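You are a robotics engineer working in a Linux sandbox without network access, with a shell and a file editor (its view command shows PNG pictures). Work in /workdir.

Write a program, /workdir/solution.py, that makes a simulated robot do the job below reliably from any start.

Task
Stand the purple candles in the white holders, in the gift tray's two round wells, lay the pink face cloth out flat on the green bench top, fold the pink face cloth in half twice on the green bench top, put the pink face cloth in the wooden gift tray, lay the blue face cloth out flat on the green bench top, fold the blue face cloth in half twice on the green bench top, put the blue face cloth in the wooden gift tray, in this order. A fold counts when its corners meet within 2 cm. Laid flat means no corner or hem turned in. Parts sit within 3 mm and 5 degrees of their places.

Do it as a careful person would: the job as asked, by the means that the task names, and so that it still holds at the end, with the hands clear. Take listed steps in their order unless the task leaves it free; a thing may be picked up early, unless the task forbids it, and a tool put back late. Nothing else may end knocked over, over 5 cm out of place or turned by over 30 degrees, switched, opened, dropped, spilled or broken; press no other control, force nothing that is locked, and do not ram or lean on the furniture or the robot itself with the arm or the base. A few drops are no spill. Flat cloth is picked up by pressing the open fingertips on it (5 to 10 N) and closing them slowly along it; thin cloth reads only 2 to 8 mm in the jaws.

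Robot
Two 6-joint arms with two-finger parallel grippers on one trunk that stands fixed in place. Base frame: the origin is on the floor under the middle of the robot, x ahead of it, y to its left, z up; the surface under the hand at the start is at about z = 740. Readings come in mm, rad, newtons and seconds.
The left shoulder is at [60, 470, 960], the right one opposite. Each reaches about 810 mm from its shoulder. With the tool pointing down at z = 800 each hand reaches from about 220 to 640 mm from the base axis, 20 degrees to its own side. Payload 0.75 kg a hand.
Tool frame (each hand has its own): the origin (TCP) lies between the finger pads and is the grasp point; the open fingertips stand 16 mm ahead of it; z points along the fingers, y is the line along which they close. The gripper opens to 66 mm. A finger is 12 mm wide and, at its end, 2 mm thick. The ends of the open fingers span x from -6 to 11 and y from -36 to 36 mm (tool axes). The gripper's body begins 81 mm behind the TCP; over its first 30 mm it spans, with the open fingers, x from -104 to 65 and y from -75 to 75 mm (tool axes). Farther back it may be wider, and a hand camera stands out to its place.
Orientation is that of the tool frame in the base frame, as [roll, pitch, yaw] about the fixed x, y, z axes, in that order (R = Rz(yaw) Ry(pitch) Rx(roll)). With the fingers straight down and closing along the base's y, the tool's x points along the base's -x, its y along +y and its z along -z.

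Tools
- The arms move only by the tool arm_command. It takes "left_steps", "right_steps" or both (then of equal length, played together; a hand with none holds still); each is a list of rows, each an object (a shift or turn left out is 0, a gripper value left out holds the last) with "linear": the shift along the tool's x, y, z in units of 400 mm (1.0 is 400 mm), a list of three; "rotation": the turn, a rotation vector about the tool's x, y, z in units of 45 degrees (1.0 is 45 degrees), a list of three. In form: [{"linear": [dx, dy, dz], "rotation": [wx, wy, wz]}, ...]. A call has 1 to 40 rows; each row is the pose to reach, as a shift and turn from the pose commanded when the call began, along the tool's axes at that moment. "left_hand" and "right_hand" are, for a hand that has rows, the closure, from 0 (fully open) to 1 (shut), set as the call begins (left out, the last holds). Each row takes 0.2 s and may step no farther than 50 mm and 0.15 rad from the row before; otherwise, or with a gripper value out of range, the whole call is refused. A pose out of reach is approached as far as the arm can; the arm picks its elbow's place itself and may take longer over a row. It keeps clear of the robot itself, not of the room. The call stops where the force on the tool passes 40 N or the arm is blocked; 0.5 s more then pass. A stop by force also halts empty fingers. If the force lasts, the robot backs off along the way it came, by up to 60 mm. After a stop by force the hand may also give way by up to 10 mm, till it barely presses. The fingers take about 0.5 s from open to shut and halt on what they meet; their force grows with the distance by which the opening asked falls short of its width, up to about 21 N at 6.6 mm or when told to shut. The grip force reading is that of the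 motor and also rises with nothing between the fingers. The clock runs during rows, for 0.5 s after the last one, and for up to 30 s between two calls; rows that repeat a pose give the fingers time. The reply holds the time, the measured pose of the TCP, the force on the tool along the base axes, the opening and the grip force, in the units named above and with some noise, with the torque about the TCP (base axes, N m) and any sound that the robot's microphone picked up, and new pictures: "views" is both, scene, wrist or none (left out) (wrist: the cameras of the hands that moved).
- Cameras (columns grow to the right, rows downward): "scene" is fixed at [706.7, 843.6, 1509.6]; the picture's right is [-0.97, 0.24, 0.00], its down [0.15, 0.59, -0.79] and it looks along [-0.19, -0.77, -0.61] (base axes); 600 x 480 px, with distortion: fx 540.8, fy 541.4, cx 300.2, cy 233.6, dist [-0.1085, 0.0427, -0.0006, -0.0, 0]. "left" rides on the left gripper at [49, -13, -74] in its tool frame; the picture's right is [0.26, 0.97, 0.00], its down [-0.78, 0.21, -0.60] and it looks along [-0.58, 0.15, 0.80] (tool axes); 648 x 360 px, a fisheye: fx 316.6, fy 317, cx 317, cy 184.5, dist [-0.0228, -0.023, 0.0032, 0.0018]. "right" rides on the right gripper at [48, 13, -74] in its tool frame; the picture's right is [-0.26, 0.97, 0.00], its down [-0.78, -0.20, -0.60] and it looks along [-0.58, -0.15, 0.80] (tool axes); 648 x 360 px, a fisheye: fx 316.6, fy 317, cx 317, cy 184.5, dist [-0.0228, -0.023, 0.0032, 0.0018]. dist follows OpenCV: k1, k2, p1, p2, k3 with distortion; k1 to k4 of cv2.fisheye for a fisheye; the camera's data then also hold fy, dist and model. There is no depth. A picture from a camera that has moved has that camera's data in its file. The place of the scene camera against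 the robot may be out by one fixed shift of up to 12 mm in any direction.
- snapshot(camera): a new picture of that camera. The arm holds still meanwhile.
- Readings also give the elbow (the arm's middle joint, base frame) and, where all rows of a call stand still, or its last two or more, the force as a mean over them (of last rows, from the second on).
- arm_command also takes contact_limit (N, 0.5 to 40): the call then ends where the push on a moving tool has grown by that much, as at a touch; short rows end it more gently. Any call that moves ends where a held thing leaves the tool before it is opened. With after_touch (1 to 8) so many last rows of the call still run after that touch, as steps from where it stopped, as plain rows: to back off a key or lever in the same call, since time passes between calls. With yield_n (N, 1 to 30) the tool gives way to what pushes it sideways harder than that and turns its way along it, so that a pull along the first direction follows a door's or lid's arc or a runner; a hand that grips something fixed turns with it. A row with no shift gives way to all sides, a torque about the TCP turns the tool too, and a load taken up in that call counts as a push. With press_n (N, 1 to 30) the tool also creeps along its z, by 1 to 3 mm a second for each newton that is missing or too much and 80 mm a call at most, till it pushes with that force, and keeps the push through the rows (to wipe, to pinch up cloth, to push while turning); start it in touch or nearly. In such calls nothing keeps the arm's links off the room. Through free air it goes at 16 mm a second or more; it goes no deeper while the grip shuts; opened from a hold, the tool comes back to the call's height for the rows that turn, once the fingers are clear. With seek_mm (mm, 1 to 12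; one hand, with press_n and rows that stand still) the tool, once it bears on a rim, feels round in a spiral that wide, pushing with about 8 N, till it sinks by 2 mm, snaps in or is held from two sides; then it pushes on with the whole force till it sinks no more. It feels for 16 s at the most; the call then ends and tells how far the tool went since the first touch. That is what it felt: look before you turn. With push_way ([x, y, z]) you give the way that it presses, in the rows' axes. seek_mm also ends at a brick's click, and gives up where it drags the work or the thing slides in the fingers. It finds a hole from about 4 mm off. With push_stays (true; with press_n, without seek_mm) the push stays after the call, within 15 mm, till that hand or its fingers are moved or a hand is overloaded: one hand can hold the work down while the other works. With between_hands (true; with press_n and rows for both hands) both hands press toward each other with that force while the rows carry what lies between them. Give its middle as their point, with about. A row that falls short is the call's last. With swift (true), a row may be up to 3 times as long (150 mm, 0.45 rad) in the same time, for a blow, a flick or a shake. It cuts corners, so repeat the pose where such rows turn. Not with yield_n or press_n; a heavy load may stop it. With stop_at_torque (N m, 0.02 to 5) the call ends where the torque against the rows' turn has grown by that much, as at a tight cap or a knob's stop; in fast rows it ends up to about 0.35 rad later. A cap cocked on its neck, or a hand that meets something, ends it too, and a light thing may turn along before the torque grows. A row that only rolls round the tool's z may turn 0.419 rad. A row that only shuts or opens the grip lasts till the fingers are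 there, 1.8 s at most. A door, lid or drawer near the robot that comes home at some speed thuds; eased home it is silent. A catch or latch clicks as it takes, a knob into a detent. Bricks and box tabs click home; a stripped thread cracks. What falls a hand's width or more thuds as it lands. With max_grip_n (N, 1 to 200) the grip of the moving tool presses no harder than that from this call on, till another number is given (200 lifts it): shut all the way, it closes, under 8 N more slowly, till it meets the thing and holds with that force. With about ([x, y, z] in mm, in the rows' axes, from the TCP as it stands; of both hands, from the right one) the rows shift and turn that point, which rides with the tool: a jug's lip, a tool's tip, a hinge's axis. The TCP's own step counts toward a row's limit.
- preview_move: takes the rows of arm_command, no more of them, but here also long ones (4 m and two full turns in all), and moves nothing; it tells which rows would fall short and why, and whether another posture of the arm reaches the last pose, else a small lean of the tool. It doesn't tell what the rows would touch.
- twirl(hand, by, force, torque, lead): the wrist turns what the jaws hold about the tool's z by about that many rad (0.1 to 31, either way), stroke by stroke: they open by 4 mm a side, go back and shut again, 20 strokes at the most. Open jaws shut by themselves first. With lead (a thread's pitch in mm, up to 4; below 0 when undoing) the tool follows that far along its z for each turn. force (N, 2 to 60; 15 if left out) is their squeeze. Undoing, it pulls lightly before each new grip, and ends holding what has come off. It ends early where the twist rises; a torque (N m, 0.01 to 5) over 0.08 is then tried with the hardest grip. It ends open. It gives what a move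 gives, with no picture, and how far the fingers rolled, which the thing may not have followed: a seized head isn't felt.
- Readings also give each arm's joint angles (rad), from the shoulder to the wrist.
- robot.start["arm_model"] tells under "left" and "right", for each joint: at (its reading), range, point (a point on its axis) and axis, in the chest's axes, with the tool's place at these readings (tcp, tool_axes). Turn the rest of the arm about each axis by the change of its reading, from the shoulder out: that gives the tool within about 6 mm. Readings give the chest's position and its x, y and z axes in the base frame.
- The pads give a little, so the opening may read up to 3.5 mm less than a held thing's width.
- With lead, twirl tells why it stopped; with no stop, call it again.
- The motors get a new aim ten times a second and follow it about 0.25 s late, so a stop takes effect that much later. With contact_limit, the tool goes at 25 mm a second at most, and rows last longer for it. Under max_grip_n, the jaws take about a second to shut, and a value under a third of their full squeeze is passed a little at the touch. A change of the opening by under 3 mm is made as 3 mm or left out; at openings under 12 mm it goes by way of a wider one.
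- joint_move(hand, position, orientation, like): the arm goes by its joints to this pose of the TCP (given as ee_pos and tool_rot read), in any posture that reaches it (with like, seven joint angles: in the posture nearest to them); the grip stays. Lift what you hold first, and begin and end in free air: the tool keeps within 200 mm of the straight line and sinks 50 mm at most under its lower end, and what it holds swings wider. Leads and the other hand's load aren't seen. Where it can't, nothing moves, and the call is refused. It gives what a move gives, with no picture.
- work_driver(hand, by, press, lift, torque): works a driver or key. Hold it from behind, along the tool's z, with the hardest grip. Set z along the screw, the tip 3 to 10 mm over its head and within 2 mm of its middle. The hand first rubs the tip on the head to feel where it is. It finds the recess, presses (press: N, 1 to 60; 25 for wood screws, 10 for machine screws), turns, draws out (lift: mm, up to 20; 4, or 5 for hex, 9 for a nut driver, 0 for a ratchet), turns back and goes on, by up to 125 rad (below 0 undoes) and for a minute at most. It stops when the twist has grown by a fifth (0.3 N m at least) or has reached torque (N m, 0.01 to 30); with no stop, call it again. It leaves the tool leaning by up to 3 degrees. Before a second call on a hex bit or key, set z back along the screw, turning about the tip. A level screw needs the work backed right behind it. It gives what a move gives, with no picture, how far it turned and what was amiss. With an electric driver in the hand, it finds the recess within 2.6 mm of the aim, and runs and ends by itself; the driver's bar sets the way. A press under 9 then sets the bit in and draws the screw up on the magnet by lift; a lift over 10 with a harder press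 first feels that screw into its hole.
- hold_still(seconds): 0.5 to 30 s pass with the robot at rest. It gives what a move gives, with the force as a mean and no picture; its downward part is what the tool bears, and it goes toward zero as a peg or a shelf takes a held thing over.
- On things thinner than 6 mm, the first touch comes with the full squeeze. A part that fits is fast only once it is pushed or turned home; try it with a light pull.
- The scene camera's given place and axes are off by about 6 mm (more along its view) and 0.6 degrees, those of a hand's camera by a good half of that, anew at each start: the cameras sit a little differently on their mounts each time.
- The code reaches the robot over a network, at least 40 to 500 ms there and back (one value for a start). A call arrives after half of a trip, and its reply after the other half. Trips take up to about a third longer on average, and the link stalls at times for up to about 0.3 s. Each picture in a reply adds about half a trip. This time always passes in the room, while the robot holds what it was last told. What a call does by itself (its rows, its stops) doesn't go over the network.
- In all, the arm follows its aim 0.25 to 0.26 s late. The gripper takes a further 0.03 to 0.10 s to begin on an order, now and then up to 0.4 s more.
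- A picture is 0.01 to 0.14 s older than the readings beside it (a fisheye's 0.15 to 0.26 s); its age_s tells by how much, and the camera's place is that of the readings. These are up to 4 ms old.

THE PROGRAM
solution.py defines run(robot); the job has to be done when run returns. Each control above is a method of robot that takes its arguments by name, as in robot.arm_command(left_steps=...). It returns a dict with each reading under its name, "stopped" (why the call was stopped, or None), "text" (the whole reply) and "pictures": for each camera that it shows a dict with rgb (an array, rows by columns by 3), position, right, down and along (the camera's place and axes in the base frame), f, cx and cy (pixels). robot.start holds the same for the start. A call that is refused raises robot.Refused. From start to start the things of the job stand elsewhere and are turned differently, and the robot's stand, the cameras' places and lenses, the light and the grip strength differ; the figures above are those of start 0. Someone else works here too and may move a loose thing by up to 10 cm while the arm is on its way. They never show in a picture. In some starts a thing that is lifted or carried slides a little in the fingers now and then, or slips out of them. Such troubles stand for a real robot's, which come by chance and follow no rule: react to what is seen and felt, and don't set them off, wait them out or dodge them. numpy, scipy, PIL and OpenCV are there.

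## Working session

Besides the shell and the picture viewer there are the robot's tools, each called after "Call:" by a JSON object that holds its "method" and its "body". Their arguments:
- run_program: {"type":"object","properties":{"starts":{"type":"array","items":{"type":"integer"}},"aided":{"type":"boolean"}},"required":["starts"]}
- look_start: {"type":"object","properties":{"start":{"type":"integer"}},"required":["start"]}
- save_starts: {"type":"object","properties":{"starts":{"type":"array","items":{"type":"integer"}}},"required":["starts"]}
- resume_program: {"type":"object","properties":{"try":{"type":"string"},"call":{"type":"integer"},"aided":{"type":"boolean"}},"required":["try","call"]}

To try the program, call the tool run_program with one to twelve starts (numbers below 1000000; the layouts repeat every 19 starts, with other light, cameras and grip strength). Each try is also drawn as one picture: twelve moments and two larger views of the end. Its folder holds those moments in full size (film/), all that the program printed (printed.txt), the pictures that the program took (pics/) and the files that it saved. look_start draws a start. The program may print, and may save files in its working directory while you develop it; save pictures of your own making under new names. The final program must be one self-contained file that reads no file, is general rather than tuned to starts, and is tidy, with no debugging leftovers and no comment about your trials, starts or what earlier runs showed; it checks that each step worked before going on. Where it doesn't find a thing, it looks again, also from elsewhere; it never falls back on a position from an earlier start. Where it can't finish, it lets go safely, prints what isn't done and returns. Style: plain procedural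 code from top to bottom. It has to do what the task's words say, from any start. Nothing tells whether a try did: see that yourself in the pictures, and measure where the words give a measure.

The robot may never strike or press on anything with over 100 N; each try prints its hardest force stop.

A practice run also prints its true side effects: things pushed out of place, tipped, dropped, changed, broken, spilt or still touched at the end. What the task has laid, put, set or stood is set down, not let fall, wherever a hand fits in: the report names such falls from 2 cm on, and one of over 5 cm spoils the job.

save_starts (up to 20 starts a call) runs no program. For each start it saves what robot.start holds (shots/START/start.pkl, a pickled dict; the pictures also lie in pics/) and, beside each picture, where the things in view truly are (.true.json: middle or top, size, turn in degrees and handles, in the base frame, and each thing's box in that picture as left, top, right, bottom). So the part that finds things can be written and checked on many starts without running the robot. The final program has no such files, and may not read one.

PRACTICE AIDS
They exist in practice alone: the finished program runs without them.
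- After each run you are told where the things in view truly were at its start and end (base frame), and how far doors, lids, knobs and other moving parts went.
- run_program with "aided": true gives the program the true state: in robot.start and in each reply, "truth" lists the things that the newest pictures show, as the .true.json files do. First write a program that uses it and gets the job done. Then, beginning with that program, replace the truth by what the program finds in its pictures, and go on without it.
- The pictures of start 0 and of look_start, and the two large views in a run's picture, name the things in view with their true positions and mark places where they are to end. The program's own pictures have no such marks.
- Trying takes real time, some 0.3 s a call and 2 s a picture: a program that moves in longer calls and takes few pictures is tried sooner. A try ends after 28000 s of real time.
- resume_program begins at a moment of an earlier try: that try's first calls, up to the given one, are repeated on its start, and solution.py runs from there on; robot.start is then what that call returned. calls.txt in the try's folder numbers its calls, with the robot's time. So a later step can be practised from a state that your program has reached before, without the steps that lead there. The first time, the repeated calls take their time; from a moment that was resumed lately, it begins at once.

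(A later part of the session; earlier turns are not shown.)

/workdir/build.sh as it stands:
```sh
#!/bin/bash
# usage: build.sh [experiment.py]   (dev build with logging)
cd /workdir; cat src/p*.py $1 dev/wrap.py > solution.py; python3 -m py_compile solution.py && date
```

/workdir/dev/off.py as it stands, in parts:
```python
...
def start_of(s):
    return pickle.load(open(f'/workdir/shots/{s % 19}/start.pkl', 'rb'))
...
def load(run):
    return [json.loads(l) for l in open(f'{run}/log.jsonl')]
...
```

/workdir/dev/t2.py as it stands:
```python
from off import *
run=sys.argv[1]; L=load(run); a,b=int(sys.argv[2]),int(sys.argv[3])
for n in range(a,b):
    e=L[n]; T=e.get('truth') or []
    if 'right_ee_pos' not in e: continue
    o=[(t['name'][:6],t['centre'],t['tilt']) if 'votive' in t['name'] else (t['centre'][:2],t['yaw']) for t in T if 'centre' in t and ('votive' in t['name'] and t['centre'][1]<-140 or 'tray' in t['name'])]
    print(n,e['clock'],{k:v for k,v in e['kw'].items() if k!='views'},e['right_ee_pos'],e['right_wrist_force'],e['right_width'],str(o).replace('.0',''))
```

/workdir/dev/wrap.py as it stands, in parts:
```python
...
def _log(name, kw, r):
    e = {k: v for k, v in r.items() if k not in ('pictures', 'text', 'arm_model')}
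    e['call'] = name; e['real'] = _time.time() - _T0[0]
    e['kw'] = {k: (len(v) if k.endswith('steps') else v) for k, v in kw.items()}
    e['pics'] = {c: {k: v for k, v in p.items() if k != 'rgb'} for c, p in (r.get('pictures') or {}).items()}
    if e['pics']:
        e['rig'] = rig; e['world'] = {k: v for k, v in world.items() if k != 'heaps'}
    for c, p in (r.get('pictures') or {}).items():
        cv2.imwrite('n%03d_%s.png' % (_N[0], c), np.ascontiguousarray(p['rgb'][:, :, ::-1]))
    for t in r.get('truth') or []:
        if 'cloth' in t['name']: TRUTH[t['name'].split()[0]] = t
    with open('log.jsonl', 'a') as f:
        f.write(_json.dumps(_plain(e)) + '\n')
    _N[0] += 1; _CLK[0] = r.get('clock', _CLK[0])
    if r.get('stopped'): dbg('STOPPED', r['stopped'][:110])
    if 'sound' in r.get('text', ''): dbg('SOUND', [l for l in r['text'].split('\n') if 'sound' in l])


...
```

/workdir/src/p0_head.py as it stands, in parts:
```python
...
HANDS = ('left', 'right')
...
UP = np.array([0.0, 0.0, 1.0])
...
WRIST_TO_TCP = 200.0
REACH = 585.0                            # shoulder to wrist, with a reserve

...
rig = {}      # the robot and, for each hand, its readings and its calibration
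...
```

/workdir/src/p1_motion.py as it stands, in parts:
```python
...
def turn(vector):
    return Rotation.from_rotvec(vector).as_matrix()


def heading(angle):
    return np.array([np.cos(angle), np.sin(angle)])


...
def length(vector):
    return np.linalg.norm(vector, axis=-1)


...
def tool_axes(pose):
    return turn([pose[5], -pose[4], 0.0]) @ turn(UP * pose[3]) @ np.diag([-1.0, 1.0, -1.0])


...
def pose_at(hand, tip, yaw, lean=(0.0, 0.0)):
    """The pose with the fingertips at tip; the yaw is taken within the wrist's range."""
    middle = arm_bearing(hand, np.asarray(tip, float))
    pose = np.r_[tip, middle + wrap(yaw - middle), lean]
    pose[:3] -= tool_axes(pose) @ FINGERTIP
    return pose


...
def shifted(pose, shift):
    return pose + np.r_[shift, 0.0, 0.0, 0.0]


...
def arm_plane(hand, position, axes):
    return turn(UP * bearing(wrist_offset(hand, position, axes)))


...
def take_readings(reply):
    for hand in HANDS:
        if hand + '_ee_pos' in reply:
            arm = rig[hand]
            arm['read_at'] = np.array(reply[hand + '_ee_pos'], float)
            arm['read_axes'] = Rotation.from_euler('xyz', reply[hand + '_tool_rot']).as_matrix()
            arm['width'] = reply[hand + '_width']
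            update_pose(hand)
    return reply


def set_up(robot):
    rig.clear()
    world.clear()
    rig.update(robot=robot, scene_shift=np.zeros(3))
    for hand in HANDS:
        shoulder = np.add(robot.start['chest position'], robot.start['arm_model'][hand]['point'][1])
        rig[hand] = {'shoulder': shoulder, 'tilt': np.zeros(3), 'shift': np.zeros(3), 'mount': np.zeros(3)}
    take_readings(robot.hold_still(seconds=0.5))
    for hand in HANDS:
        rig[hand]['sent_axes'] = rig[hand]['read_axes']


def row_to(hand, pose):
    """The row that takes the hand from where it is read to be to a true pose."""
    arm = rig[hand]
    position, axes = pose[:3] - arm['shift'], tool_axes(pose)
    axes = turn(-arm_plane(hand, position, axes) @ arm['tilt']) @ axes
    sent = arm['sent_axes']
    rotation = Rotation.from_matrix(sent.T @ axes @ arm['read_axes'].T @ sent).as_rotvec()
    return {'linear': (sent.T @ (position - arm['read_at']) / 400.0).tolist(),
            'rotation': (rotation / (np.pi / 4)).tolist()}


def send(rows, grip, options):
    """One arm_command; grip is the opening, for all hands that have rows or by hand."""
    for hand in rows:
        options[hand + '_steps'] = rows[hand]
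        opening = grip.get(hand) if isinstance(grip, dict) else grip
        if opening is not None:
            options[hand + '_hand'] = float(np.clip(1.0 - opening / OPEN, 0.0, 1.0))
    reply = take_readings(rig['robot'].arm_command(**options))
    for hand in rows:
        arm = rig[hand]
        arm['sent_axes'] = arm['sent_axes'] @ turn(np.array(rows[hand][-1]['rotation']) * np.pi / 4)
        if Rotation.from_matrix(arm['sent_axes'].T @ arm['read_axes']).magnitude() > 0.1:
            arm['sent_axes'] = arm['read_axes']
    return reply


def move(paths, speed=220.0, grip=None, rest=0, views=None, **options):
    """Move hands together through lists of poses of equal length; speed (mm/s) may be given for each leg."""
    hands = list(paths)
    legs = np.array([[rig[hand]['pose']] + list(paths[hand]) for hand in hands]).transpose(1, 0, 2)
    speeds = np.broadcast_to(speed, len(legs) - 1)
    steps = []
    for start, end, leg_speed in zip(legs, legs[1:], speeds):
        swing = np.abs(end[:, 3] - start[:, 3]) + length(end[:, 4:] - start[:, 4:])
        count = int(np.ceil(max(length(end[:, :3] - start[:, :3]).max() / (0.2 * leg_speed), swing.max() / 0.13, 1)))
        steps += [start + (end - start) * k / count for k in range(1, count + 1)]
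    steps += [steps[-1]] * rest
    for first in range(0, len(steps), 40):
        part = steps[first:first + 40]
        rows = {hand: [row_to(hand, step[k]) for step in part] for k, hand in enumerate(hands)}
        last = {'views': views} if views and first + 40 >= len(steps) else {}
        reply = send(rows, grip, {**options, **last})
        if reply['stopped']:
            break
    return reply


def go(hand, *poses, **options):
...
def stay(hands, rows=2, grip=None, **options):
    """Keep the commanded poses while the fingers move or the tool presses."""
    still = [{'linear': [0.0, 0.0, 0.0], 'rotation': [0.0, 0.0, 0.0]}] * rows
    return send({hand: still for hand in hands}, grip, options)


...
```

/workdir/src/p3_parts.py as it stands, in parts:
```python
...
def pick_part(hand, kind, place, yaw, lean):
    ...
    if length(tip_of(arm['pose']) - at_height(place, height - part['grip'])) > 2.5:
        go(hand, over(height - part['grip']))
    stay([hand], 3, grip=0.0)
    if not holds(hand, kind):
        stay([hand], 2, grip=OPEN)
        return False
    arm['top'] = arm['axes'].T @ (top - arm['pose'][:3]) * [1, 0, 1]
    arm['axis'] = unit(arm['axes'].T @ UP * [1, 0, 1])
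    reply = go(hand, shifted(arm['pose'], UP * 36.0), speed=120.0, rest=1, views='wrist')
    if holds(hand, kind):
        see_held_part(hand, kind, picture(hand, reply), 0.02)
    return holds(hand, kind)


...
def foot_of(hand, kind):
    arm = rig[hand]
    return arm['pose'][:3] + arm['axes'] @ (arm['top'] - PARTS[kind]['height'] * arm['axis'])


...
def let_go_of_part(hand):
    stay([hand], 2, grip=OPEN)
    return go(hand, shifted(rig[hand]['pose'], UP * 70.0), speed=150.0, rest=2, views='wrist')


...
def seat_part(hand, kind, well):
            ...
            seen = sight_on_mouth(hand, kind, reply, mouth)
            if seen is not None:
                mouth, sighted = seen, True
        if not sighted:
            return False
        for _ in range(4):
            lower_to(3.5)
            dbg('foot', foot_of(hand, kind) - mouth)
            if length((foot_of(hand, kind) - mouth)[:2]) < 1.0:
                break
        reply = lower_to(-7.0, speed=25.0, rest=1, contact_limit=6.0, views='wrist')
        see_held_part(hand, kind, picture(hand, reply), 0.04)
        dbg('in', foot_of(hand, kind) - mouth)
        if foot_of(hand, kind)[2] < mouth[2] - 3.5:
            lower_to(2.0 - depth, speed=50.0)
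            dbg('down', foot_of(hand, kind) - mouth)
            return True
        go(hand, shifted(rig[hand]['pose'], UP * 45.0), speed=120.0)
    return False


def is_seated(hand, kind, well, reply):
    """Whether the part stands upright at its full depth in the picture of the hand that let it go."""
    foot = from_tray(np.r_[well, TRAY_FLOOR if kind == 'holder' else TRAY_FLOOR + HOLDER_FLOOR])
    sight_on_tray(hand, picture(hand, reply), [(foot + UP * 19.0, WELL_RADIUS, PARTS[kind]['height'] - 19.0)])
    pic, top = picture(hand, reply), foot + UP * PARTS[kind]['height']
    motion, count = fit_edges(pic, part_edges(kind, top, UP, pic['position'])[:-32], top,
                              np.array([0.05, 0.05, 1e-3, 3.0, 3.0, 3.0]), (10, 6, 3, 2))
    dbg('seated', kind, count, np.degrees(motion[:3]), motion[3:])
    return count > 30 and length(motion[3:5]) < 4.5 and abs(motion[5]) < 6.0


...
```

```bash
cd /workdir; sed -n '/^\[44 /,/^\[53 /p' runs/006_start1/dbg.txt | cut -c1-170; python3 dev/t2.py runs/006_start1 44 54 | cut -c1-250; echo; sed -n '/^\[45 /,/^\[58 /p' runs/006_start10/dbg.txt | cut -c1-170;  python3 dev/t2.py runs/006_start10 44 53 | cut -c1-250; ls runs/006_start1/n04[4-9]* runs/006_start10/n04[4-9]*
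```

```text
44 75.2 {'right_steps': 3} [399.7, -42.0, 865.7] [2.7, 3.4, -6.9] 48.2 [('white ', [333, -330, 769], 0), ([497, -289], -90)]
45 77.8 {'right_steps': 10} [335.1, -322.5, 879.4] [7.6, 4.5, -2.4] 48.2 [('white ', [337, -324, 864], 3), ('white ', [333, -330, 769], 0), ([497, -289], -90)]
46 79.5 {'right_steps': 6} [337.3, -324.8, 831.9] [-2.6, -1.3, 19.2] 48.2 [('white ', [337, -324, 817], 0), ('white ', [333, -330, 769], 1), ([497, -289], -90)]
47 81.2 {'right_steps': 4} [338.1, -327.3, 816.9] [3.4, 2.8, 21.0] 47.8 [('white ', [337, -325, 817], 1), ('white ', [333, -330, 769], 0), ([497, -289], -90)]
48 82.4 {'right_steps': 1} [338.0, -328.6, 811.6] [0.3, 3.7, 34.2] 48.2 [('white ', [337, -326, 817], 1), ('white ', [333, -330, 769], 0), ([497, -289], -90)]
49 83.5 {'right_steps': 1} [337.2, -328.9, 810.3] [-4.3, -0.6, 3.9] 47.8 [('white ', [336, -327, 817], 1), ('white ', [333, -331, 769], 0), ([497, -289], -90)]
50 84.4 {'right_steps': 1} [337.3, -329.2, 810.2] [2.9, 3.6, 10.6] 47.8 [('white ', [336, -327, 817], 1), ('white ', [333, -331, 769], 0), ([497, -289], -90)]
51 85.1 {'right_steps': 1} [337.6, -329.9, 810.0] [0.2, 4.1, 17.2] 47.8 [('white ', [336, -327, 817], 1), ('white ', [333, -331, 769], 0), ([497, -289], -90)]
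52 86.2 {'contact_limit': 6.0, 'right_steps': 5} [337.5, -329.6, 810.3] [-2.7, -1.5, 2.2] 47.8 [('white ', [336, -327, 817], 1), ('white ', [333, -331, 769], 0), ([497, -289], -90)]
53 87.3 {'right_steps': 2} [331.5, -332.5, 848.4] [0.4, -0.1, -7.7] 47.8 [('white ', [332, -332, 855], 0), ('white ', [333, -331, 769], 0), ([497, -289], -90)]

44 87.1 {'right_steps': 2} [386.7, -20.7, 832.3] [11.9, 16.5, -4.0] 47.8 [('white ', [327, -284, 769], 0), ([493, -241], -90)]
45 89.7 {'right_steps': 8} [327.6, -198.5, 838.3] [8.7, 7.6, -5.1] 47.3 [('white ', [328, -200, 822], 1), ('white ', [327, -284, 769], 0), ([493, -241], -90)]
46 91.3 {'right_steps': 4} [331.7, -198.4, 829.6] [0.0, -0.1, 3.6] 47.3 [('white ', [332, -199, 813], 2), ('white ', [327, -284, 769], 0), ([493, -241], -90)]
47 93.2 {'right_steps': 4} [328.9, -199.6, 811.0] [-1.1, -1.5, 2.8] 47.3 [('white ', [329, -201, 795], 1), ('white ', [327, -284, 769], 0), ([493, -241], -90)]
48 94.6 {'right_steps': 1} [326.8, -200.1, 804.8] [-5.8, -5.9, 2.3] 47.3 [('white ', [326, -201, 789], 1), ('white ', [327, -284, 769], 0), ([493, -241], -90)]
49 95.5 {'right_steps': 1} [328.9, -196.7, 804.6] [-2.9, -4.0, 2.3] 47.3 [('white ', [329, -198, 788], 1), ('white ', [327, -284, 769], 0), ([493, -241], -90)]
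50 96.9 {'contact_limit': 6.0, 'right_steps': 3} [329.9, -195.8, 803.2] [-1.2, -3.0, -1.4] 47.3 [('white ', [330, -197, 787], 1), ('white ', [328, -284, 769], 0), ([494, -240], -90)]
51 98.3 {'right_steps': 2} [326.7, -199.2, 840.5] [0.9, 0.2, -8.0] 47.3 [('white ', [327, -201, 824], 1), ('white ', [328, -284, 769], 0), ([494, -240], -90)]
52 99.8 {'right_steps': 4} [333.7, -192.0, 830.6] [1.3, 0.5, 3.8] 47.3 [('white ', [334, -193, 814], 2), ('white ', [328, -284, 769], 0), ([494, -240], -90)]
runs/006_start1/n046_right.png
runs/006_start1/n047_right.png
runs/006_start10/n046_right.png
runs/006_start10/n047_right.png
```

```bash
cd /workdir; sed -i "s|    e\['kw'\] = {k: (len(v) if k.endswith('steps') else v) for k, v in kw.items()}|    e['kw'] = {k: (len(v) if k.endswith('steps') else v) for k, v in kw.items()}\n    e['last'] = {k: v[-1] for k, v in kw.items() if k.endswith('steps')}|" dev/wrap.py
cat > dev/e4.py <<'EOF'
def run(robot):
    set_up(robot)
    rnd = np.random.default_rng(1)
    move({'left': [pose_at('left', [400, 250, 900], 0.0)], 'right': [pose_at('right', [330, -200, 900], 0.0)]})
    def raw(d, n=1):
        rows = {h: [{'linear': (rig[h]['sent_axes'].T @ np.array(d, float) * (k + 1) / n / 400).tolist(), 'rotation': [0, 0, 0]} for k in range(n)] for h in HANDS}
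        send(rows, None, {})
    for ax in np.eye(3):
        for s in (1, -1):
            for k in range(8):
                raw(ax * 2.5 * s)
    stay(HANDS, 5); stay(HANDS, 10)
    at = np.zeros(3)
    for k in range(60):
        to = rnd.normal(size=3) * (3 if k % 6 else 12) + at * 0.6
        raw(to - at, 2); at = to
EOF
./build.sh dev/e4.py; python3 -c "
import pickle,numpy as np
s=pickle.load(open('shots/0/start.pkl','rb')); print(s['arm_model'])"
```

```text
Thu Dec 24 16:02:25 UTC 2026
{'left': {'at': [0.62675, 0.24609, 0.0, 1.43344, 0.00209, 1.47655, 0.62343], 'range': [[-3.05433, 3.05433], [-1.81514, 1.22173], [0.0, 0.0], [0.03491, 3.10669], [-3.05433, 3.05433], [-1.8326, 2.19911], [-3.05433, 3.05433]], 'point': [[60.0, 470.0, -48.0], [60.0, 470.0, 0.0], [60.0, 470.0, 0.0], [166.0, 393.2, 276.4], [327.0, 276.6, 254.7], [407.5, 218.3, 243.9], [406.2, 219.0, 139.1]], 'axis': [[0.0, 0.0, -1.0], [0.5865, 0.8099, 0.0], [0.0, 0.0, 0.0], [0.5865, 0.8099, 0.0], [-0.8051, 0.5831, 0.1086], [0.5864, 0.8101, -0.002], [0.013, -0.0068, 0.9999]], 'slides': [False, False, False, False, False, False, False], 'tcp': [405.0, 219.7, 44.1], 'tool_axes': [[-0.9999, 0.0023, 0.0122], [0.0024, 1.0, 0.0068], [-0.0122, 0.0068, -0.9999]]}, 'right': {'at': [0.92817, 0.38485, 0.0, 1.19782, -0.00035, 1.57603, 0.9231], 'range': [[-3.05433, 3.05433], [-1.81514, 1.22173], [0.0, 0.0], [0.03491, 3.10669], [-3.05433, 3.05433], [-1.8326, 2.19911], [-3.05433, 3.05433]], 'point': [[60.0, -470.0, -48.0], [60.0, -470.0, 0.0], [60.0, -470.0, 0.0], [160.6, -335.7, 255.7], [280.4, -175.6, 253.3], [340.4, -95.5, 252.1], [339.3, -97.0, 147.4]], 'axis': [[0.0, 0.0, 1.0], [-0.8005, 0.5994, 0.0], [0.0, 0.0, 0.0], [-0.8005, 0.5994, 0.0], [0.5993, 0.8004, -0.0119], [-0.8005, 0.5993, -0.0003], [-0.0101, -0.0139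, -0.9999]], 'slides': [False, False, False, False, False, False, False], 'tcp': [338.4, -98.3, 52.4], 'tool_axes': [[-0.9999, -0.0041, 0.0093], [-0.0043, 0.9999, -0.0139], [-0.0093, -0.0139, -0.9999]]}}
```

Call:
{"method": "run_program", "body": {"starts": [2,22], "aided": true}}

```text
start 2: the program ran to its end; ended at 119 s after 112 calls; force stops 0; side effects: none; picture: runs/007_start2/film.png
truly, at the start (base frame, mm): white votive holder middle [308.0, 42.0, 764.0], turned 18.0 degrees; purple votive candle middle [405.0, 85.0, 774.0], turned -106.0 degrees; white votive holder middle [488.0, 143.0, 764.0], turned 86.0 degrees; purple votive candle middle [314.0, 142.0, 774.0], turned -60.0 degrees; pink face cloth middle [415.0, 354.0, 757.0], its own corners [[428.0, 440.0, 743.0], [383.0, 326.0, 743.0], [424.0, 343.0, 773.0], [509.0, 442.0, 743.0]], 39% lying open; green bench top top [599.0, 95.0, 740.0], turned -90.0 degrees; wooden gift tray top [526.0, -190.0, 745.0], turned -90.0 degrees; blue face cloth middle [601.0, 400.0, 767.0], its own corners [[591.0, 471.0, 743.0], [598.0, 367.0, 743.0], [560.0, 294.0, 743.0], [654.0, 396.0, 772.0]], 20% lying open; wooden gift tray middle [494.0, -190.0, 757.0], turned -90.0 degrees
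truly, at the end (base frame, mm): white votive holder middle [308.0, 42.0, 764.0], turned 18.0 degrees; purple votive candle middle [405.0, 85.0, 774.0], turned -106.0 degrees; white votive holder middle [488.0, 143.0, 764.0], turned 86.0 degrees; purple votive candle middle [314.0, 142.0, 774.0], turned -60.0 degrees; pink face cloth middle [415.0, 354.0, 757.0], its own corners [[428.0, 440.0, 743.0], [383.0, 326.0, 743.0], [424.0, 343.0, 773.0], [509.0, 442.0, 743.0]], 39% lying open; green bench top top [599.0, 95.0, 740.0], turned -90.0 degrees; wooden gift tray top [526.0, -190.0, 745.0], turned -90.0 degrees; blue face cloth middle [601.0, 400.0, 767.0], its own corners [[591.0, 471.0, 743.0], [598.0, 367.0, 743.0], [560.0, 294.0, 743.0], [654.0, 396.0, 772.0]], 20% lying open; wooden gift tray middle [494.0, -190.0, 757.0], turned -90.0 degrees; lantern knob middle [359.0, 590.0, 754.0], turned 90.0 degrees; red t-shirt middle [505.0, -538.0, 771.0], its own corners (two of the hem, then the upper outer ends) [[434.0, -540.0, 741.0], [496.0, -539.0, 742.0], [534.0, -634.0, 741.0], [447.0, -458.0, 746.0]], the middle of its top edge [588.0, -536.0, 743.0], 19% lying open; cream pillar candle middle [359.0, 665.0, 778.0], turned -90.0 degrees
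real 141 s

start 22: the program ran to its end; ended at 114 s after 112 calls; force stops 0; side effects: none; picture: runs/007_start22/film.png
truly, at the start (base frame, mm): white votive holder middle [339.0, 60.0, 764.0], turned 62.0 degrees; purple votive candle middle [422.0, -151.0, 774.0], turned -112.0 degrees; white votive holder middle [489.0, 62.0, 764.0], turned 76.0 degrees; purple votive candle middle [436.0, 134.0, 774.0], turned 22.0 degrees; pink face cloth middle [345.0, 267.0, 757.0], its own corners [[334.0, 362.0, 743.0], [310.0, 246.0, 743.0], [345.0, 256.0, 759.0], [432.0, 378.0, 743.0]], 43% lying open; green bench top top [599.0, -5.0, 740.0], turned -90.0 degrees; wooden gift tray top [526.0, -290.0, 745.0], turned -90.0 degrees; blue face cloth middle [621.0, 227.0, 767.0], its own corners [[623.0, 297.0, 743.0], [612.0, 195.0, 745.0], [578.0, 123.0, 743.0], [673.0, 228.0, 748.0]], 20% lying open; wooden gift tray middle [494.0, -290.0, 757.0], turned -90.0 degrees
truly, at the end (base frame, mm): white votive holder middle [339.0, 60.0, 764.0], turned 62.0 degrees; purple votive candle middle [422.0, -151.0, 774.0], turned -112.0 degrees; white votive holder middle [489.0, 62.0, 764.0], turned 76.0 degrees; purple votive candle middle [436.0, 134.0, 774.0], turned 22.0 degrees; pink face cloth middle [345.0, 267.0, 757.0], its own corners [[334.0, 362.0, 743.0], [310.0, 246.0, 743.0], [345.0, 256.0, 759.0], [432.0, 378.0, 743.0]], 43% lying open; green bench top top [599.0, -5.0, 740.0], turned -90.0 degrees; wooden gift tray top [526.0, -290.0, 745.0], turned -90.0 degrees; blue face cloth middle [621.0, 227.0, 767.0], its own corners [[623.0, 297.0, 743.0], [612.0, 195.0, 745.0], [578.0, 123.0, 743.0], [673.0, 228.0, 748.0]],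 20% lying open; wooden gift tray middle [494.0, -290.0, 757.0], turned -90.0 degrees; lantern knob middle [359.0, 490.0, 754.0], turned 90.0 degrees; cream pillar candle middle [359.0, 565.0, 778.0], turned -90.0 degrees; lantern roof middle [519.0, 555.0, 776.0], turned -90.0 degrees; brass candle cup middle [359.0, 645.0, 756.0], turned -90.0 degrees
real 134 s
```

```bash
cd /workdir/dev; python3 -c "import matplotlib; print(matplotlib.__version__)"; cat > t5.py <<'EOF'
from off import *
from scipy.spatial.transform import Rotation as R
def jac(model,q):
    P=np.array(model['point'],float);A=np.array(model['axis'],float);tcp=np.array(model['tcp'],float);T=np.array(model['tool_axes']).T
    for j in range(7):
        M=R.from_rotvec(A[j]*(q[j]-model['at'][j])).as_matrix()
        tcp=P[j]+M@(tcp-P[j]);P[j+1:]=P[j]+(P[j+1:]-P[j])@M.T;A[j+1:]=A[j+1:]@M.T;T=M@T
    k=[0,1,3,4,5,6]
    return np.vstack([np.cross(A[k],tcp-P[k]).T,A[k].T]),tcp
if __name__=='__main__':
  run=sys.argv[1];L=load(run);hand=sys.argv[2]
  model=start_of(int(run.split('start')[1]))['arm_model'][hand]
  q=np.array([e[hand+'_joint angles'] for e in L[2:]])[:,[0,1,3,4,5,6]]
  p=np.array([e[hand+'_ee_pos'] for e in L[2:]])
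  d=np.array([np.diag([-1,1,-1])@np.array(e['last'][hand+'_steps']['linear'])*400 for e in L[3:]])
  c=np.vstack([[0,0,0],np.cumsum(d,0)])
  np.set_printoptions(precision=1)
  for k in range(0,62):
    J,_=jac(model,L[2+k][hand+'_joint angles'])
    dq=np.linalg.solve(J,np.r_[c[k],0,0,0])*1000
    F=np.r_[np.array(L[2+k][hand+'_wrist_force'])/1000,L[2+k][hand+'_torque']]
    print(k,'cmd',c[k],'err',p[k]-p[0]-c[k],' qcmd',dq[[0,1,2,4]].round(),'q',((q[k]-q[0])*1000)[[0,1,2,4]],'tau',(J.T@F)[[0,1,2,4]])
EOF
python3 t5.py ../runs/007_start2 right
```

```text
0 cmd [0. 0. 0.] err [0. 0. 0.]  qcmd [ 0. -0. -0.  0.] q [0. 0. 0. 0.] tau [-0.5  0.2 -3.1 -2. ]
1 cmd [ 2.5  0.  -0. ] err [-2.3 -0.7 -0.5]  qcmd [-5.  5. -8.  2.] q [-2. -3.  6. -4.] tau [ 0.1  1.4  0.3 -0.5]
2 cmd [ 5.  0. -0.] err [-3.3 -0.6  0.8]  qcmd [ -9.  11. -15.   5.] q [-3. -3.  2. -4.] tau [0.1 1.5 2.  0.4]
3 cmd [ 7.5  0.  -0. ] err [-3.1 -0.2  2.6]  qcmd [-13.  16. -23.   7.] q [-9. -3. -7. -2.] tau [-0.   1.2  2.6  0.9]
4 cmd [10.  0. -0.] err [-3.2  0.4  4.7]  qcmd [-18.  22. -31.   9.] q [-10.  -3. -14.   0.] tau [-0.1  0.5  2.4  1.2]
5 cmd [12.5  0.  -0. ] err [-4.8  0.9  5.4]  qcmd [-22.  27. -38.  12.] q [-12.  -3. -15.   0.] tau [0.1 0.7 3.  1.6]
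6 cmd [15.  0. -0.] err [-4.2  0.8  6.1]  qcmd [-26.  33. -47.  14.] q [-17.   2. -26.   2.] tau [0.1 0.6 3.1 1.5]
7 cmd [17.5  0.  -0. ] err [-4.4  1.1  5.3]  qcmd [-30.  38. -55.  17.] q [-21.   9. -33.   3.] tau [-0.   0.5  3.2  1.6]
8 cmd [20.  0. -0.] err [-4.1  1.8  5.4]  qcmd [-34.  44. -63.  19.] q [-24.  16. -42.   5.] tau [0.2 0.6 3.1 1.5]
9 cmd [17.5  0.  -0. ] err [-1.4  1.9  5.6]  qcmd [-30.  38. -55.  17.] q [-24.  16. -43.   7.] tau [ 0.1  0.1  0.3 -0.1]
10 cmd [15.  0. -0.] err [0.7 1.5 5.1]  qcmd [-26.  33. -47.  15.] q [-24.  16. -42.   7.] tau [-0.1 -0.6 -2.3 -1.4]
11 cmd [12.5  0.  -0. ] err [-0.5  0.7  2.6]  qcmd [-22.  27. -39.  12.] q [-19.  16. -33.   5.] tau [-0.1 -0.4 -2.8 -1.5]
12 cmd [10.  0. -0.] err [-1.1  1.1  0.2]  qcmd [-18.  21. -31.  10.] q [-14.  16. -22.   2.] tau [-0.3  0.2 -3.1 -1.9]
13 cmd [ 7.5  0.  -0. ] err [-1.1  1.1  0.3]  qcmd [-13.  16. -23.   7.] q [-10.  11. -17.   2.] tau [-0.2 -0.1 -3.5 -2.1]
14 cmd [ 5.  0. -0.] err [-1.8  0.9 -0.1]  qcmd [ -9.  11. -15.   5.] q [-3.  6. -5. -4.] tau [-0.2  0.6 -3.  -2.1]
15 cmd [ 2.5  0.  -0. ] err [-1.5  0.6  0.6]  qcmd [-5.  5. -8.  2.] q [ 0. -1.  0. -4.] tau [ 0.1  0.2 -3.5 -2.2]
16 cmd [0. 0. 0.] err [-0.9  0.6  0.3]  qcmd [ 0. -0. -0.  0.] q [ 4. -7.  7. -5.] tau [-0.5  0.2 -3.2 -1.9]
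17 cmd [-0.   2.5  0. ] err [-2.2 -0.7  0.7]  qcmd [ 5.  5. -7.  2.] q [ 9. -7.  7. -7.] tau [-0.4  0.7 -0.9 -0.8]
18 cmd [-0.  5.  0.] err [-3.1 -1.1  1.3]  qcmd [  9.  10. -15.   4.] q [12. -7.  6. -7.] tau [0.  1.3 2.2 0.8]
19 cmd [-0.   7.5  0. ] err [-2.5 -0.8  3.4]  qcmd [ 14.  16. -23.   7.] q [18. -7. -3. -5.] tau [-0.5  0.9  2.8  1.2]
20 cmd [-0. 10.  0.] err [-1.9 -0.6  5.8]  qcmd [ 18.  21. -30.   9.] q [ 21.  -7. -12.  -4.] tau [-0.4  0.5  3.3  1.7]
21 cmd [-0.  12.5  0. ] err [-1.5 -0.9  5.9]  qcmd [ 22.  27. -38.  11.] q [ 25.  -1. -19.  -2.] tau [-0.2  0.5  3.1  1.6]
22 cmd [-0. 15.  0.] err [-1.7 -0.6  5.8]  qcmd [ 27.  32. -46.  14.] q [ 30.   4. -28.   2.] tau [0.1 0.6 2.9 1.5]
23 cmd [-0.  17.5  0. ] err [-2.2 -0.8  5.7]  qcmd [ 31.  38. -54.  16.] q [ 35.   9. -35.   5.] tau [0.2 0.8 3.4 1.6]
24 cmd [-0. 20.  0.] err [-2.3 -0.3  6.2]  qcmd [ 35.  43. -63.  19.] q [ 40.  14. -45.   9.] tau [-0.2  0.8  3.5  1.7]
25 cmd [-0.  17.5  0. ] err [-2.2  2.3  6.1]  qcmd [ 30.  38. -55.  17.] q [ 40.  16. -45.   9.] tau [ 0.1 -0.2  0.5  0.4]
26 cmd [-0. 15.  0.] err [-1.9  2.6  5. ]  qcmd [ 26.  32. -47.  14.] q [ 35.  16. -40.   9.] tau [ 0.  -0.7 -2.  -0.8]
27 cmd [-0.  12.5  0. ] err [-2.4  3.7  3.7]  qcmd [ 22.  27. -39.  12.] q [ 33.  16. -35.   9.] tau [ 0.5 -0.2 -2.6 -1.5]
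28 cmd [-0. 10.  0.] err [-2.3  2.7  1.2]  qcmd [ 18.  21. -31.   9.] q [ 28.  16. -26.   7.] tau [ 0.5  0.1 -3.4 -2. ]
29 cmd [-0.   7.5  0. ] err [-2.6  2.7  1. ]  qcmd [ 13.  16. -23.   7.] q [ 25.  11. -19.   3.] tau [-0.2  0.3 -3.2 -2. ]
30 cmd [-0.  5.  0.] err [-2.9  2.6  0.7]  qcmd [  9.  11. -15.   5.] q [19.  6. -8.  0.] tau [ 0.4  0.2 -3.4 -2.1]
31 cmd [-0.   2.5  0. ] err [-3.   3.2  1. ]  qcmd [ 5.  5. -8.  2.] q [16. -1. -3.  0.] tau [-0.   0.2 -3.3 -2.1]
32 cmd [0. 0. 0.] err [-3.5  2.7  1. ]  qcmd [-0.  0. -0.  0.] q [12. -8.  7. -5.] tau [ 0.   0.1 -3.2 -1.9]
33 cmd [0.  0.  2.5] err [-3.1  2.4 -1.2]  qcmd [-0. -4. -4.  8.] q [11. -8.  7. -5.] tau [ 0.1  1.4 -1.1 -1.6]
34 cmd [0. 0. 5.] err [-3.9  1.4 -1.9]  qcmd [-0. -7. -9. 16.] q [ 11. -13.   7.   2.] tau [-0.2  1.8 -0.3 -1.3]
35 cmd [0.  0.  7.5] err [-4.9  0.6 -3.2]  qcmd [ -0. -10. -13.  23.] q [ 11. -15.   7.  10.] tau [-0.   2.3  1.2 -0.6]
36 cmd [ 0.  0. 10.] err [-5.   0.5 -3.2]  qcmd [ -0. -14. -17.  31.] q [ 11. -19.   4.  17.] tau [ 0.4  1.9  0.9 -0.6]
37 cmd [ 0.   0.  12.5] err [-4.6  0.2 -3.1]  qcmd [ -0. -17. -22.  39.] q [ 11. -24.   0.  24.] tau [ 0.4  2.5  1.1 -0.8]
38 cmd [ 0.  0. 15.] err [-5.1 -0.2 -3. ]  qcmd [ -0. -20. -27.  47.] q [ 11. -29.  -1.  31.] tau [ 0.   1.9  0.5 -0.9]
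39 cmd [ 0.   0.  17.5] err [-5.2  0.1 -3.7]  qcmd [ -0. -23. -32.  55.] q [ 11. -31.  -7.  38.] tau [-0.1  1.7  0.4 -0.9]
40 cmd [ 0.  0. 20.] err [-4.9 -0.  -3.2]  qcmd [ -0. -25. -37.  63.] q [  9. -34. -12.  47.] tau [ 0.   2.3  1.2 -0.6]
41 cmd [ 0.   0.  17.5] err [-4.7  0.1 -0.3]  qcmd [ -0. -22. -33.  55.] q [  9. -34. -14.  47.] tau [ 0.4  0.8 -0.5 -0.5]
42 cmd [ 0.  0. 15.] err [-3.7  1.3  2.2]  qcmd [ -0. -19. -28.  47.] q [  9. -34. -14.  40.] tau [ 0.2  0.4 -1.  -0.5]
43 cmd [ 0.   0.  12.5] err [-2.4  1.6  4.6]  qcmd [ -0. -16. -23.  39.] q [  9. -34. -12.  33.] tau [-0.  -0.6 -2.5 -1.1]
44 cmd [ 0.  0. 10.] err [-2.9  1.8  5.9]  qcmd [ -0. -13. -18.  31.] q [  9. -34.  -8.  26.] tau [ 0.3 -0.7 -1.9 -0.7]
45 cmd [0.  0.  7.5] err [-2.7  1.5  6.8]  qcmd [ -0. -10. -14.  23.] q [  9. -36.  -3.  17.] tau [ 0.5 -1.1 -1.9 -0.5]
46 cmd [0. 0. 5.] err [-2.2  1.9  8.8]  qcmd [-0. -6. -9. 16.] q [  9. -36.   0.  12.] tau [-0.1 -1.3 -1.1  0.1]
47 cmd [0.  0.  2.5] err [-1.8  2.1  8.4]  qcmd [-0. -3. -4.  8.] q [  9. -31.   4.   2.] tau [-0.3 -1.3 -1.2  0.1]
48 cmd [0. 0. 0.] err [-1.6  2.4  9.2]  qcmd [-0. -0. -0.  0.] q [  7. -27.   7.  -5.] tau [ 0.5 -1.7 -1.3  0.2]
49 cmd [0. 0. 0.] err [-1.7  2.2  8.8]  qcmd [-0. -0. -0.  0.] q [  7. -27.   9.  -5.] tau [-0.  -1.1 -0.8  0.3]
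50 cmd [0. 0. 0.] err [-1.8  1.7  8.1]  qcmd [-0. -0. -0.  0.] q [  7. -27.   9.  -7.] tau [ 0.4 -1.4 -0.8  0.3]
51 cmd [4.1 9.9 4. ] err [-2.5 -0.5  5.1]  qcmd [ 10.  25. -49.  25.] q [ 16.  -3. -29.  10.] tau [-0.1  0.8  3.3  1.6]
52 cmd [-1.4  8.6  3.7] err [0.3 1.  3.8]  qcmd [ 18.  10. -28.  18.] q [ 19.  -3. -22.  10.] tau [-0.  -0.4 -2.6 -1.5]
53 cmd [-2.5  6.9  3.3] err [-0.2  1.1  2.5]  qcmd [ 17.   5. -19.  14.] q [ 21.  -3. -15.  10.] tau [-0.5 -0.3 -3.  -1.6]
54 cmd [-0.6  4.2  3.6] err [-2.9  3.   0.6]  qcmd [  9.   3. -17.  14.] q [ 21.  -3. -10.   9.] tau [-0.   0.3 -3.  -1.9]
55 cmd [-2.6  2.1  0.7] err [-2.8  2.1  0.3]  qcmd [ 8. -2.  0.  2.] q [18. -8.  7. -4.] tau [-0.1  0.1 -3.4 -2. ]
56 cmd [ 0.3  1.4 -0.4] err [-3.6  1.4  1.8]  qcmd [ 2.  4. -4.  0.] q [12. -8.  9. -7.] tau [ 0.1  0.3 -1.5 -0.9]
57 cmd [-9.2 -2.3 -0.2] err [-0.9  0.5  0.9]  qcmd [ 13. -24.  34. -10.] q [ 16. -29.  41. -16.] tau [-0.2 -0.  -3.4 -1.9]
58 cmd [-6.4  2.5  2.9] err [-2.8 -0.6  2.4]  qcmd [ 17. -12.   6.   6.] q [ 21. -33.  28.  -9.] tau [-0.2  1.3  2.6  0.8]
59 cmd [-12.   -4.2   1.2] err [-1.8  2.   1.5]  qcmd [ 15. -35.  44.  -9.] q [ 21. -41.  49. -14.] tau [ 0.3  0.2 -3.  -1.9]
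60 cmd [-8.4 -1.9  1.4] err [-3.9  1.2  2.9]  qcmd [ 13. -23.  27.  -4.] q [ 23. -41.  44. -14.] tau [0.2 1.6 2.4 0.6]
61 cmd [ 1.3 -4.4 -0.3] err [-4.5  0.7  5.1]  qcmd [-11.  -6.  10.  -3.] q [  0. -33.  30. -14.] tau [0.1 0.5 3.  1.8]Traceback (most recent call last):
  File "<string>", line 1, in <module>
    import matplotlib; print(matplotlib.__version__)
    ^^^^^^^^^^^^^^^^^
ModuleNotFoundError: No module named 'matplotlib'
```

```bash
cd /workdir/dev; cat > t6.py <<'EOF'
from t5 import *
for run in ('../runs/007_start2','../runs/007_start22'):
 for hand in HANDS:
  L=load(run)
  model=start_of(int(run.split('start')[1]))['arm_model'][hand]
  q=np.array([e[hand+'_joint angles'] for e in L[2:]])[:,[0,1,3,4,5,6]]*1000
  p=np.array([e[hand+'_ee_pos'] for e in L[2:]])
  d=np.array([np.diag([-1,1,-1])@np.array(e['last'][hand+'_steps']['linear'])*400 for e in L[3:]])
  Js=[jac(model,e[hand+'_joint angles'])[0] for e in L[2:]]
  dc=np.array([np.linalg.solve((Js[k]+Js[k+1])/2,np.r_[d[k],0,0,0])*1000 for k in range(len(d))])
  dq=np.diff(q,axis=0); out=[];pred=np.zeros_like(dq)
  for j in range(6):
    best=None
    for w in np.arange(0,30,0.5):
      for soft in (0,.1,.2,.3):
        b=0;pr=[]
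        for k in range(len(dc)):
            nb=np.clip(b+dc[k,j],-w,w); pr.append(dc[k,j]-(1-soft)*(nb-b)); b=nb
        r=np.std((np.array(pr)-dq[:,j])[8:])
        if best is None or r<best[0]: best=(round(r,1),w,soft,pr)
    out.append(best[:3]); pred[:,j]=best[3]
  dp=np.diff(p,axis=0); pp=np.array([Js[k][:3]@pred[k]/1000 for k in range(len(d))])
  print(run[-7:],hand,[tuple(map(float,o)) for o in out],'raw',np.std((dp-d)[50:],0),'model',np.std((dp-pp)[50:],0))
EOF
python3 t6.py
```

```text
_start2 left [(1.5, 3.0, 0.1), (1.4, 11.5, 0.0), (2.4, 9.5, 0.0), (0.6, 29.5, 0.3), (1.8, 3.0, 0.0), (1.4, 2.5, 0.0)] raw [1.92 1.65 2.93] model [0.68 0.56 0.7 ]
_start2 right [(1.5, 3.5, 0.0), (1.3, 10.5, 0.0), (2.1, 7.0, 0.0), (0.0, 0.5, 0.0), (1.5, 4.5, 0.0), (1.4, 3.5, 0.0)] raw [1.83 1.68 3.14] model [0.58 0.68 0.61]
start22 left [(1.2, 3.5, 0.1), (1.1, 13.0, 0.0), (1.8, 7.5, 0.0), (0.2, 29.5, 0.3), (1.2, 4.0, 0.0), (1.0, 3.0, 0.0)] raw [1.71 1.57 3.25] model [0.49 0.45 0.53]
start22 right [(1.2, 3.0, 0.0), (1.2, 11.5, 0.0), (1.7, 8.0, 0.0), (0.2, 29.5, 0.3), (1.3, 3.0, 0.0), (1.2, 3.5, 0.1)] raw [2.02 1.85 3.28] model [0.56 0.47 0.37]
```

```bash
cd /workdir; python3 - <<'EOF'
s=open('src/p0_head.py').read()
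s=s.replace("""REACH = 585.0 ""","""PLAY = np.array([3.3, 11.5, 0.0, 8.0, 3.0, 3.5, 3.0]) / 1000   # how far a joint's aim must lead it against friction
REACH = 585.0 """)
open('src/p0_head.py','w').write(s)
s=open('src/p1_motion.py').read()
s=s.replace("""            arm['width'] = reply[hand + '_width']
""","""            arm['angles'], arm['width'] = np.array(reply[hand + '_joint angles']), reply[hand + '_width']
""")
s=s.replace("""'shift': np.zeros(3), 'mount': np.zeros(3)}""","""'shift': np.zeros(3), 'mount': np.zeros(3),
                     'lead': np.zeros(7)}""")
a=s.index('def row_to'); b=s.index('def send')
s=s[:a]+'''def jacobian(hand, angles):
    """The TCP's shift and turn for a turn of each joint."""
    model = rig['robot'].start['arm_model'][hand]
    points, axes = np.array(model['point'] + [model['tcp']], float), np.array(model['axis'], float)
    for joint, change in enumerate(angles - model['at']):
        rotation = turn(axes[joint] * change)
        points[joint:] = points[joint] + (points[joint:] - points[joint]) @ rotation.T
        axes[joint:] = axes[joint:] @ rotation.T
    return np.vstack([np.cross(axes, points[-1] - points[:-1]).T, axes.T])


def rows_through(hand, poses):
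    """The rows that take the hand through true poses, with the aims leading the joints the way they turn."""
    arm, rows = rig[hand], []
    angles, lead, wanted, sent = arm['angles'], arm['lead'], arm['lead'], arm['sent_axes']
    weight = np.array([1.0, 1.0, 1.0, 200.0, 200.0, 200.0])
    for before, pose in zip([arm['pose']] + poses, poses):
        rates = jacobian(hand, angles)
        step = np.r_[pose[:3] - before[:3], rotation_vector(tool_axes(pose) @ tool_axes(before).T)]
        change = np.linalg.lstsq(rates * weight[:, None], step * weight, rcond=0.02)[0]
        angles, wanted = angles + change, np.clip(wanted + 8.0 * change, -PLAY, PLAY)
        lead = lead + np.clip(wanted - lead, -PLAY, PLAY)
        extra = rates @ (lead - arm['lead'])
        position, axes = pose[:3] - arm['shift'], tool_axes(pose)
        axes = turn(extra[3:]) @ turn(-arm_plane(hand, position, axes) @ arm['tilt']) @ axes
        rows.append({'linear': (sent.T @ (position + extra[:3] - arm['read_at']) / 400.0).tolist(),
                     'rotation': (rotation_vector(sent.T @ axes @ arm['read_axes'].T @ sent) / (np.pi / 4)).tolist()})
    arm['lead'] = lead
    return rows


'''+s[b:]
s=s.replace("""def heading(angle):""","""def rotation_vector(matrix):
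    return Rotation.from_matrix(matrix).as_rotvec()


def heading(angle):""")
s=s.replace("""        if Rotation.from_matrix(arm['sent_axes'].T @ arm['read_axes']).magnitude() > 0.1:
            arm['sent_axes'] = arm['read_axes']
""","""        if reply['stopped']:
            arm['lead'] = np.zeros(7)
        if reply['stopped'] or length(rotation_vector(arm['sent_axes'].T @ arm['read_axes'])) > 0.12:
            arm['sent_axes'] = arm['read_axes']
""")
s=s.replace("def move(paths, speed=220.0,","def move(paths, speed=190.0,").replace("swing.max() / 0.13, 1)))","swing.max() / 0.12, 1)))")
s=s.replace("steps += [steps[-1]] * rest\n","steps += [steps[-1]] * max(rest, 2 - len(steps))\n")
s=s.replace("rows = {hand: [row_to(hand, step[k]) for step in part] for k, hand in enumerate(hands)}","rows = {hand: rows_through(hand, [step[k] for step in part]) for k, hand in enumerate(hands)}")
open('src/p1_motion.py','w').write(s)
s=open('src/p3_parts.py').read()
s=s.replace("return count > 30 and length(motion[3:5]) < 4.5 and abs(motion[5]) < 6.0","return count > 15 and length(motion[3:5]) < 7.0 and abs(motion[5]) < 9.0")
s=s.replace("""shifted(arm['pose'], UP * 36.0)""","""shifted(arm['pose'], UP * 22.0)""").replace("shifted(rig[hand]['pose'], UP * 70.0), speed=150.0","shifted(rig[hand]['pose'], UP * 55.0), speed=150.0").replace("shifted(rig[hand]['pose'], UP * 45.0), speed=120.0","shifted(rig[hand]['pose'], UP * 28.0), speed=120.0")
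s=s.replace("if length((foot_of(hand, kind) - mouth)[:2]) < 1.0:","if length((foot_of(hand, kind) - mouth)[:2]) < 1.1:")
open('src/p3_parts.py','w').write(s)
EOF
grep -h "commanded pose" runs/006_*/dbg.txt | head -1; grep -o '"stopped": "[^"]*"' runs/006_start1/log.jsonl | sed 's/row [0-9]*//' | sort | uniq -c;  cat runs/002_start0/printed.txt | head -20; cat dev/e1.py
```

```text
[35 67s] STOPPED stopped in row 8 (right hand): the force on the tool changed by as much as was asked; the commanded pose now l
      1 "stopped": "stopped in  (left hand): the force on the tool changed by as much as was asked; the commanded pose now lies on the row's line, as far along as the tool got"
     12 "stopped": "stopped in  (right hand): the force on the tool changed by as much as was asked; the commanded pose now lies on the row's line, as far along as the tool got"
      3 "stopped": "stopped in  (right hand): the force on the tool passed its limit at 40 N (the readings are from after the stop); the commanded pose is now the measured one"
      1 "stopped": "stopped in  (right hand): the force on the tool passed its limit at 42 N (the readings are from after the stop); the commanded pose is now the measured one"
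      1 "stopped": "stopped in  (right hand): the force on the tool passed its limit at 43 N (the readings are from after the stop); the commanded pose is now the measured one"
      2 "stopped": "stopped in  (right hand): the force on the tool passed its limit at 46 N (the readings are from after the stop); the commanded pose is now the measured one"
      1 "stopped": "stopped in  (right hand): the force on the tool passed its limit at 48 N (the readings are from after the stop); the commanded pose is now the measured one"
      1 "stopped": "stopped in  (right hand): the force on the tool passed its limit at 49 N (the readings are from after the stop); the commanded pose is now the measured one"
      1 "stopped": "stopped in  (right hand): the force on the tool passed its limit at 50 N (the readings are from after the stop); the commanded pose is now the measured one"
      1 "stopped": "stopped in  (right hand): the force on the tool passed its limit at 54 N (the readings are from after the stop); the commanded pose is now the measured one"
## still real 0.9 stopped None
clock: 1.0
left_ee_pos: [405.1, 219.5, 1004.2]
left_tool_rot: [3.134, -0.012, 3.14]
left_wrist_force: [-1.2, -0.3, -1.4]
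left_mean force: [-0.75, 0.54, -1.12]
left_torque: [-0.06, -0.15, -0.03]
left_width: 66.0
left_grip_force: 0.0
left_joint angles: [0.627, 0.246, 0.0, 1.433, 0.002, 1.477, 0.623]
left_elbow: [166.0, 393.0, 1236.0]
right_ee_pos: [338.4, -98.5, 1012.4]
right_tool_rot: [-3.128, -0.009, -3.138]
right_wrist_force: [-2.1, -4.3, -2.9]
right_mean force: [-2.16, -3.34, -2.43]
right_torque: [0.31, -0.15, -0.01]
right_width: 66.0
right_grip_force: 0.0
right_joint angles: [0.929, 0.386, 0.0, 1.197, 0.0, 1.576, 0.923]
right_elbow: [160.9, -336.0, 1216.0]

def run(robot):
    begin(robot)
    jmove('left', [330, 330, 1050], tool_R(0))
    snap('scene')
    tray = [t for t in things('gift tray') if 'centre' in t][0]['centre']
    holders = [t['centre'] for t in things('votive holder')]
    candles = [t['centre'] for t in things('votive candle')]
    h = 'right'
    for k, (dx, dy, z, yaw) in enumerate([(-200, 0, 1000, 0), (-200, 0, 900, 0), (-165, 40, 860, 0), (-165, 40, 815, 0), (-165, -40, 815, 0), (-165, 40, 815, 0.7), (-165, 40, 860, 0.7), (-165, 40, 860, 1.57), (-100, 0, 950, 3.0)]):
        p = [tray[0] + dx, tray[1] + dy, z]
        if k == 0:
            jmove(h, p, tool_R(yaw))
        go(h, p, tool_R(yaw), wait=2, views='wrist', tag='tray')
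        print(p, S[h]['p'])
    near = lambda c: np.linalg.norm(np.array(c[:2]) - SHOULDER[h][:2])
    for c in (min(candles, key=near), min(holders, key=near)):
        R = tool_R(azimuth(h, c))
        go(h, [S[h]['cp'][0], S[h]['cp'][1], 900])
        for z in (900, 850):
            go(h, [c[0], c[1], z], R, wait=2, views='wrist', tag='obj')
            print(c, S[h]['p'])
    settle(h, [c[0], c[1], 815], wait=1)
    snap(h)
    settle(h, [c[0], c[1], 785], wait=1, step=15)
    snap(h)
    go(h, None, grip=0, wait=3, views='wrist')
    print('width', S[h]['w'], S[h]['p'], things('votive holder'))
    go(h, S[h]['cp'] + [0, 0, 80], wait=1, views='both')
    print('width', S[h]['w'], S[h]['p'], things('votive holder'))
    for z in (880, 840):
        go(h, [tray[0] - 165, tray[1] + 40, z], tool_R(0), wait=2, views='both')
        print('width', S[h]['w'], S[h]['p'], things('votive holder'))
```

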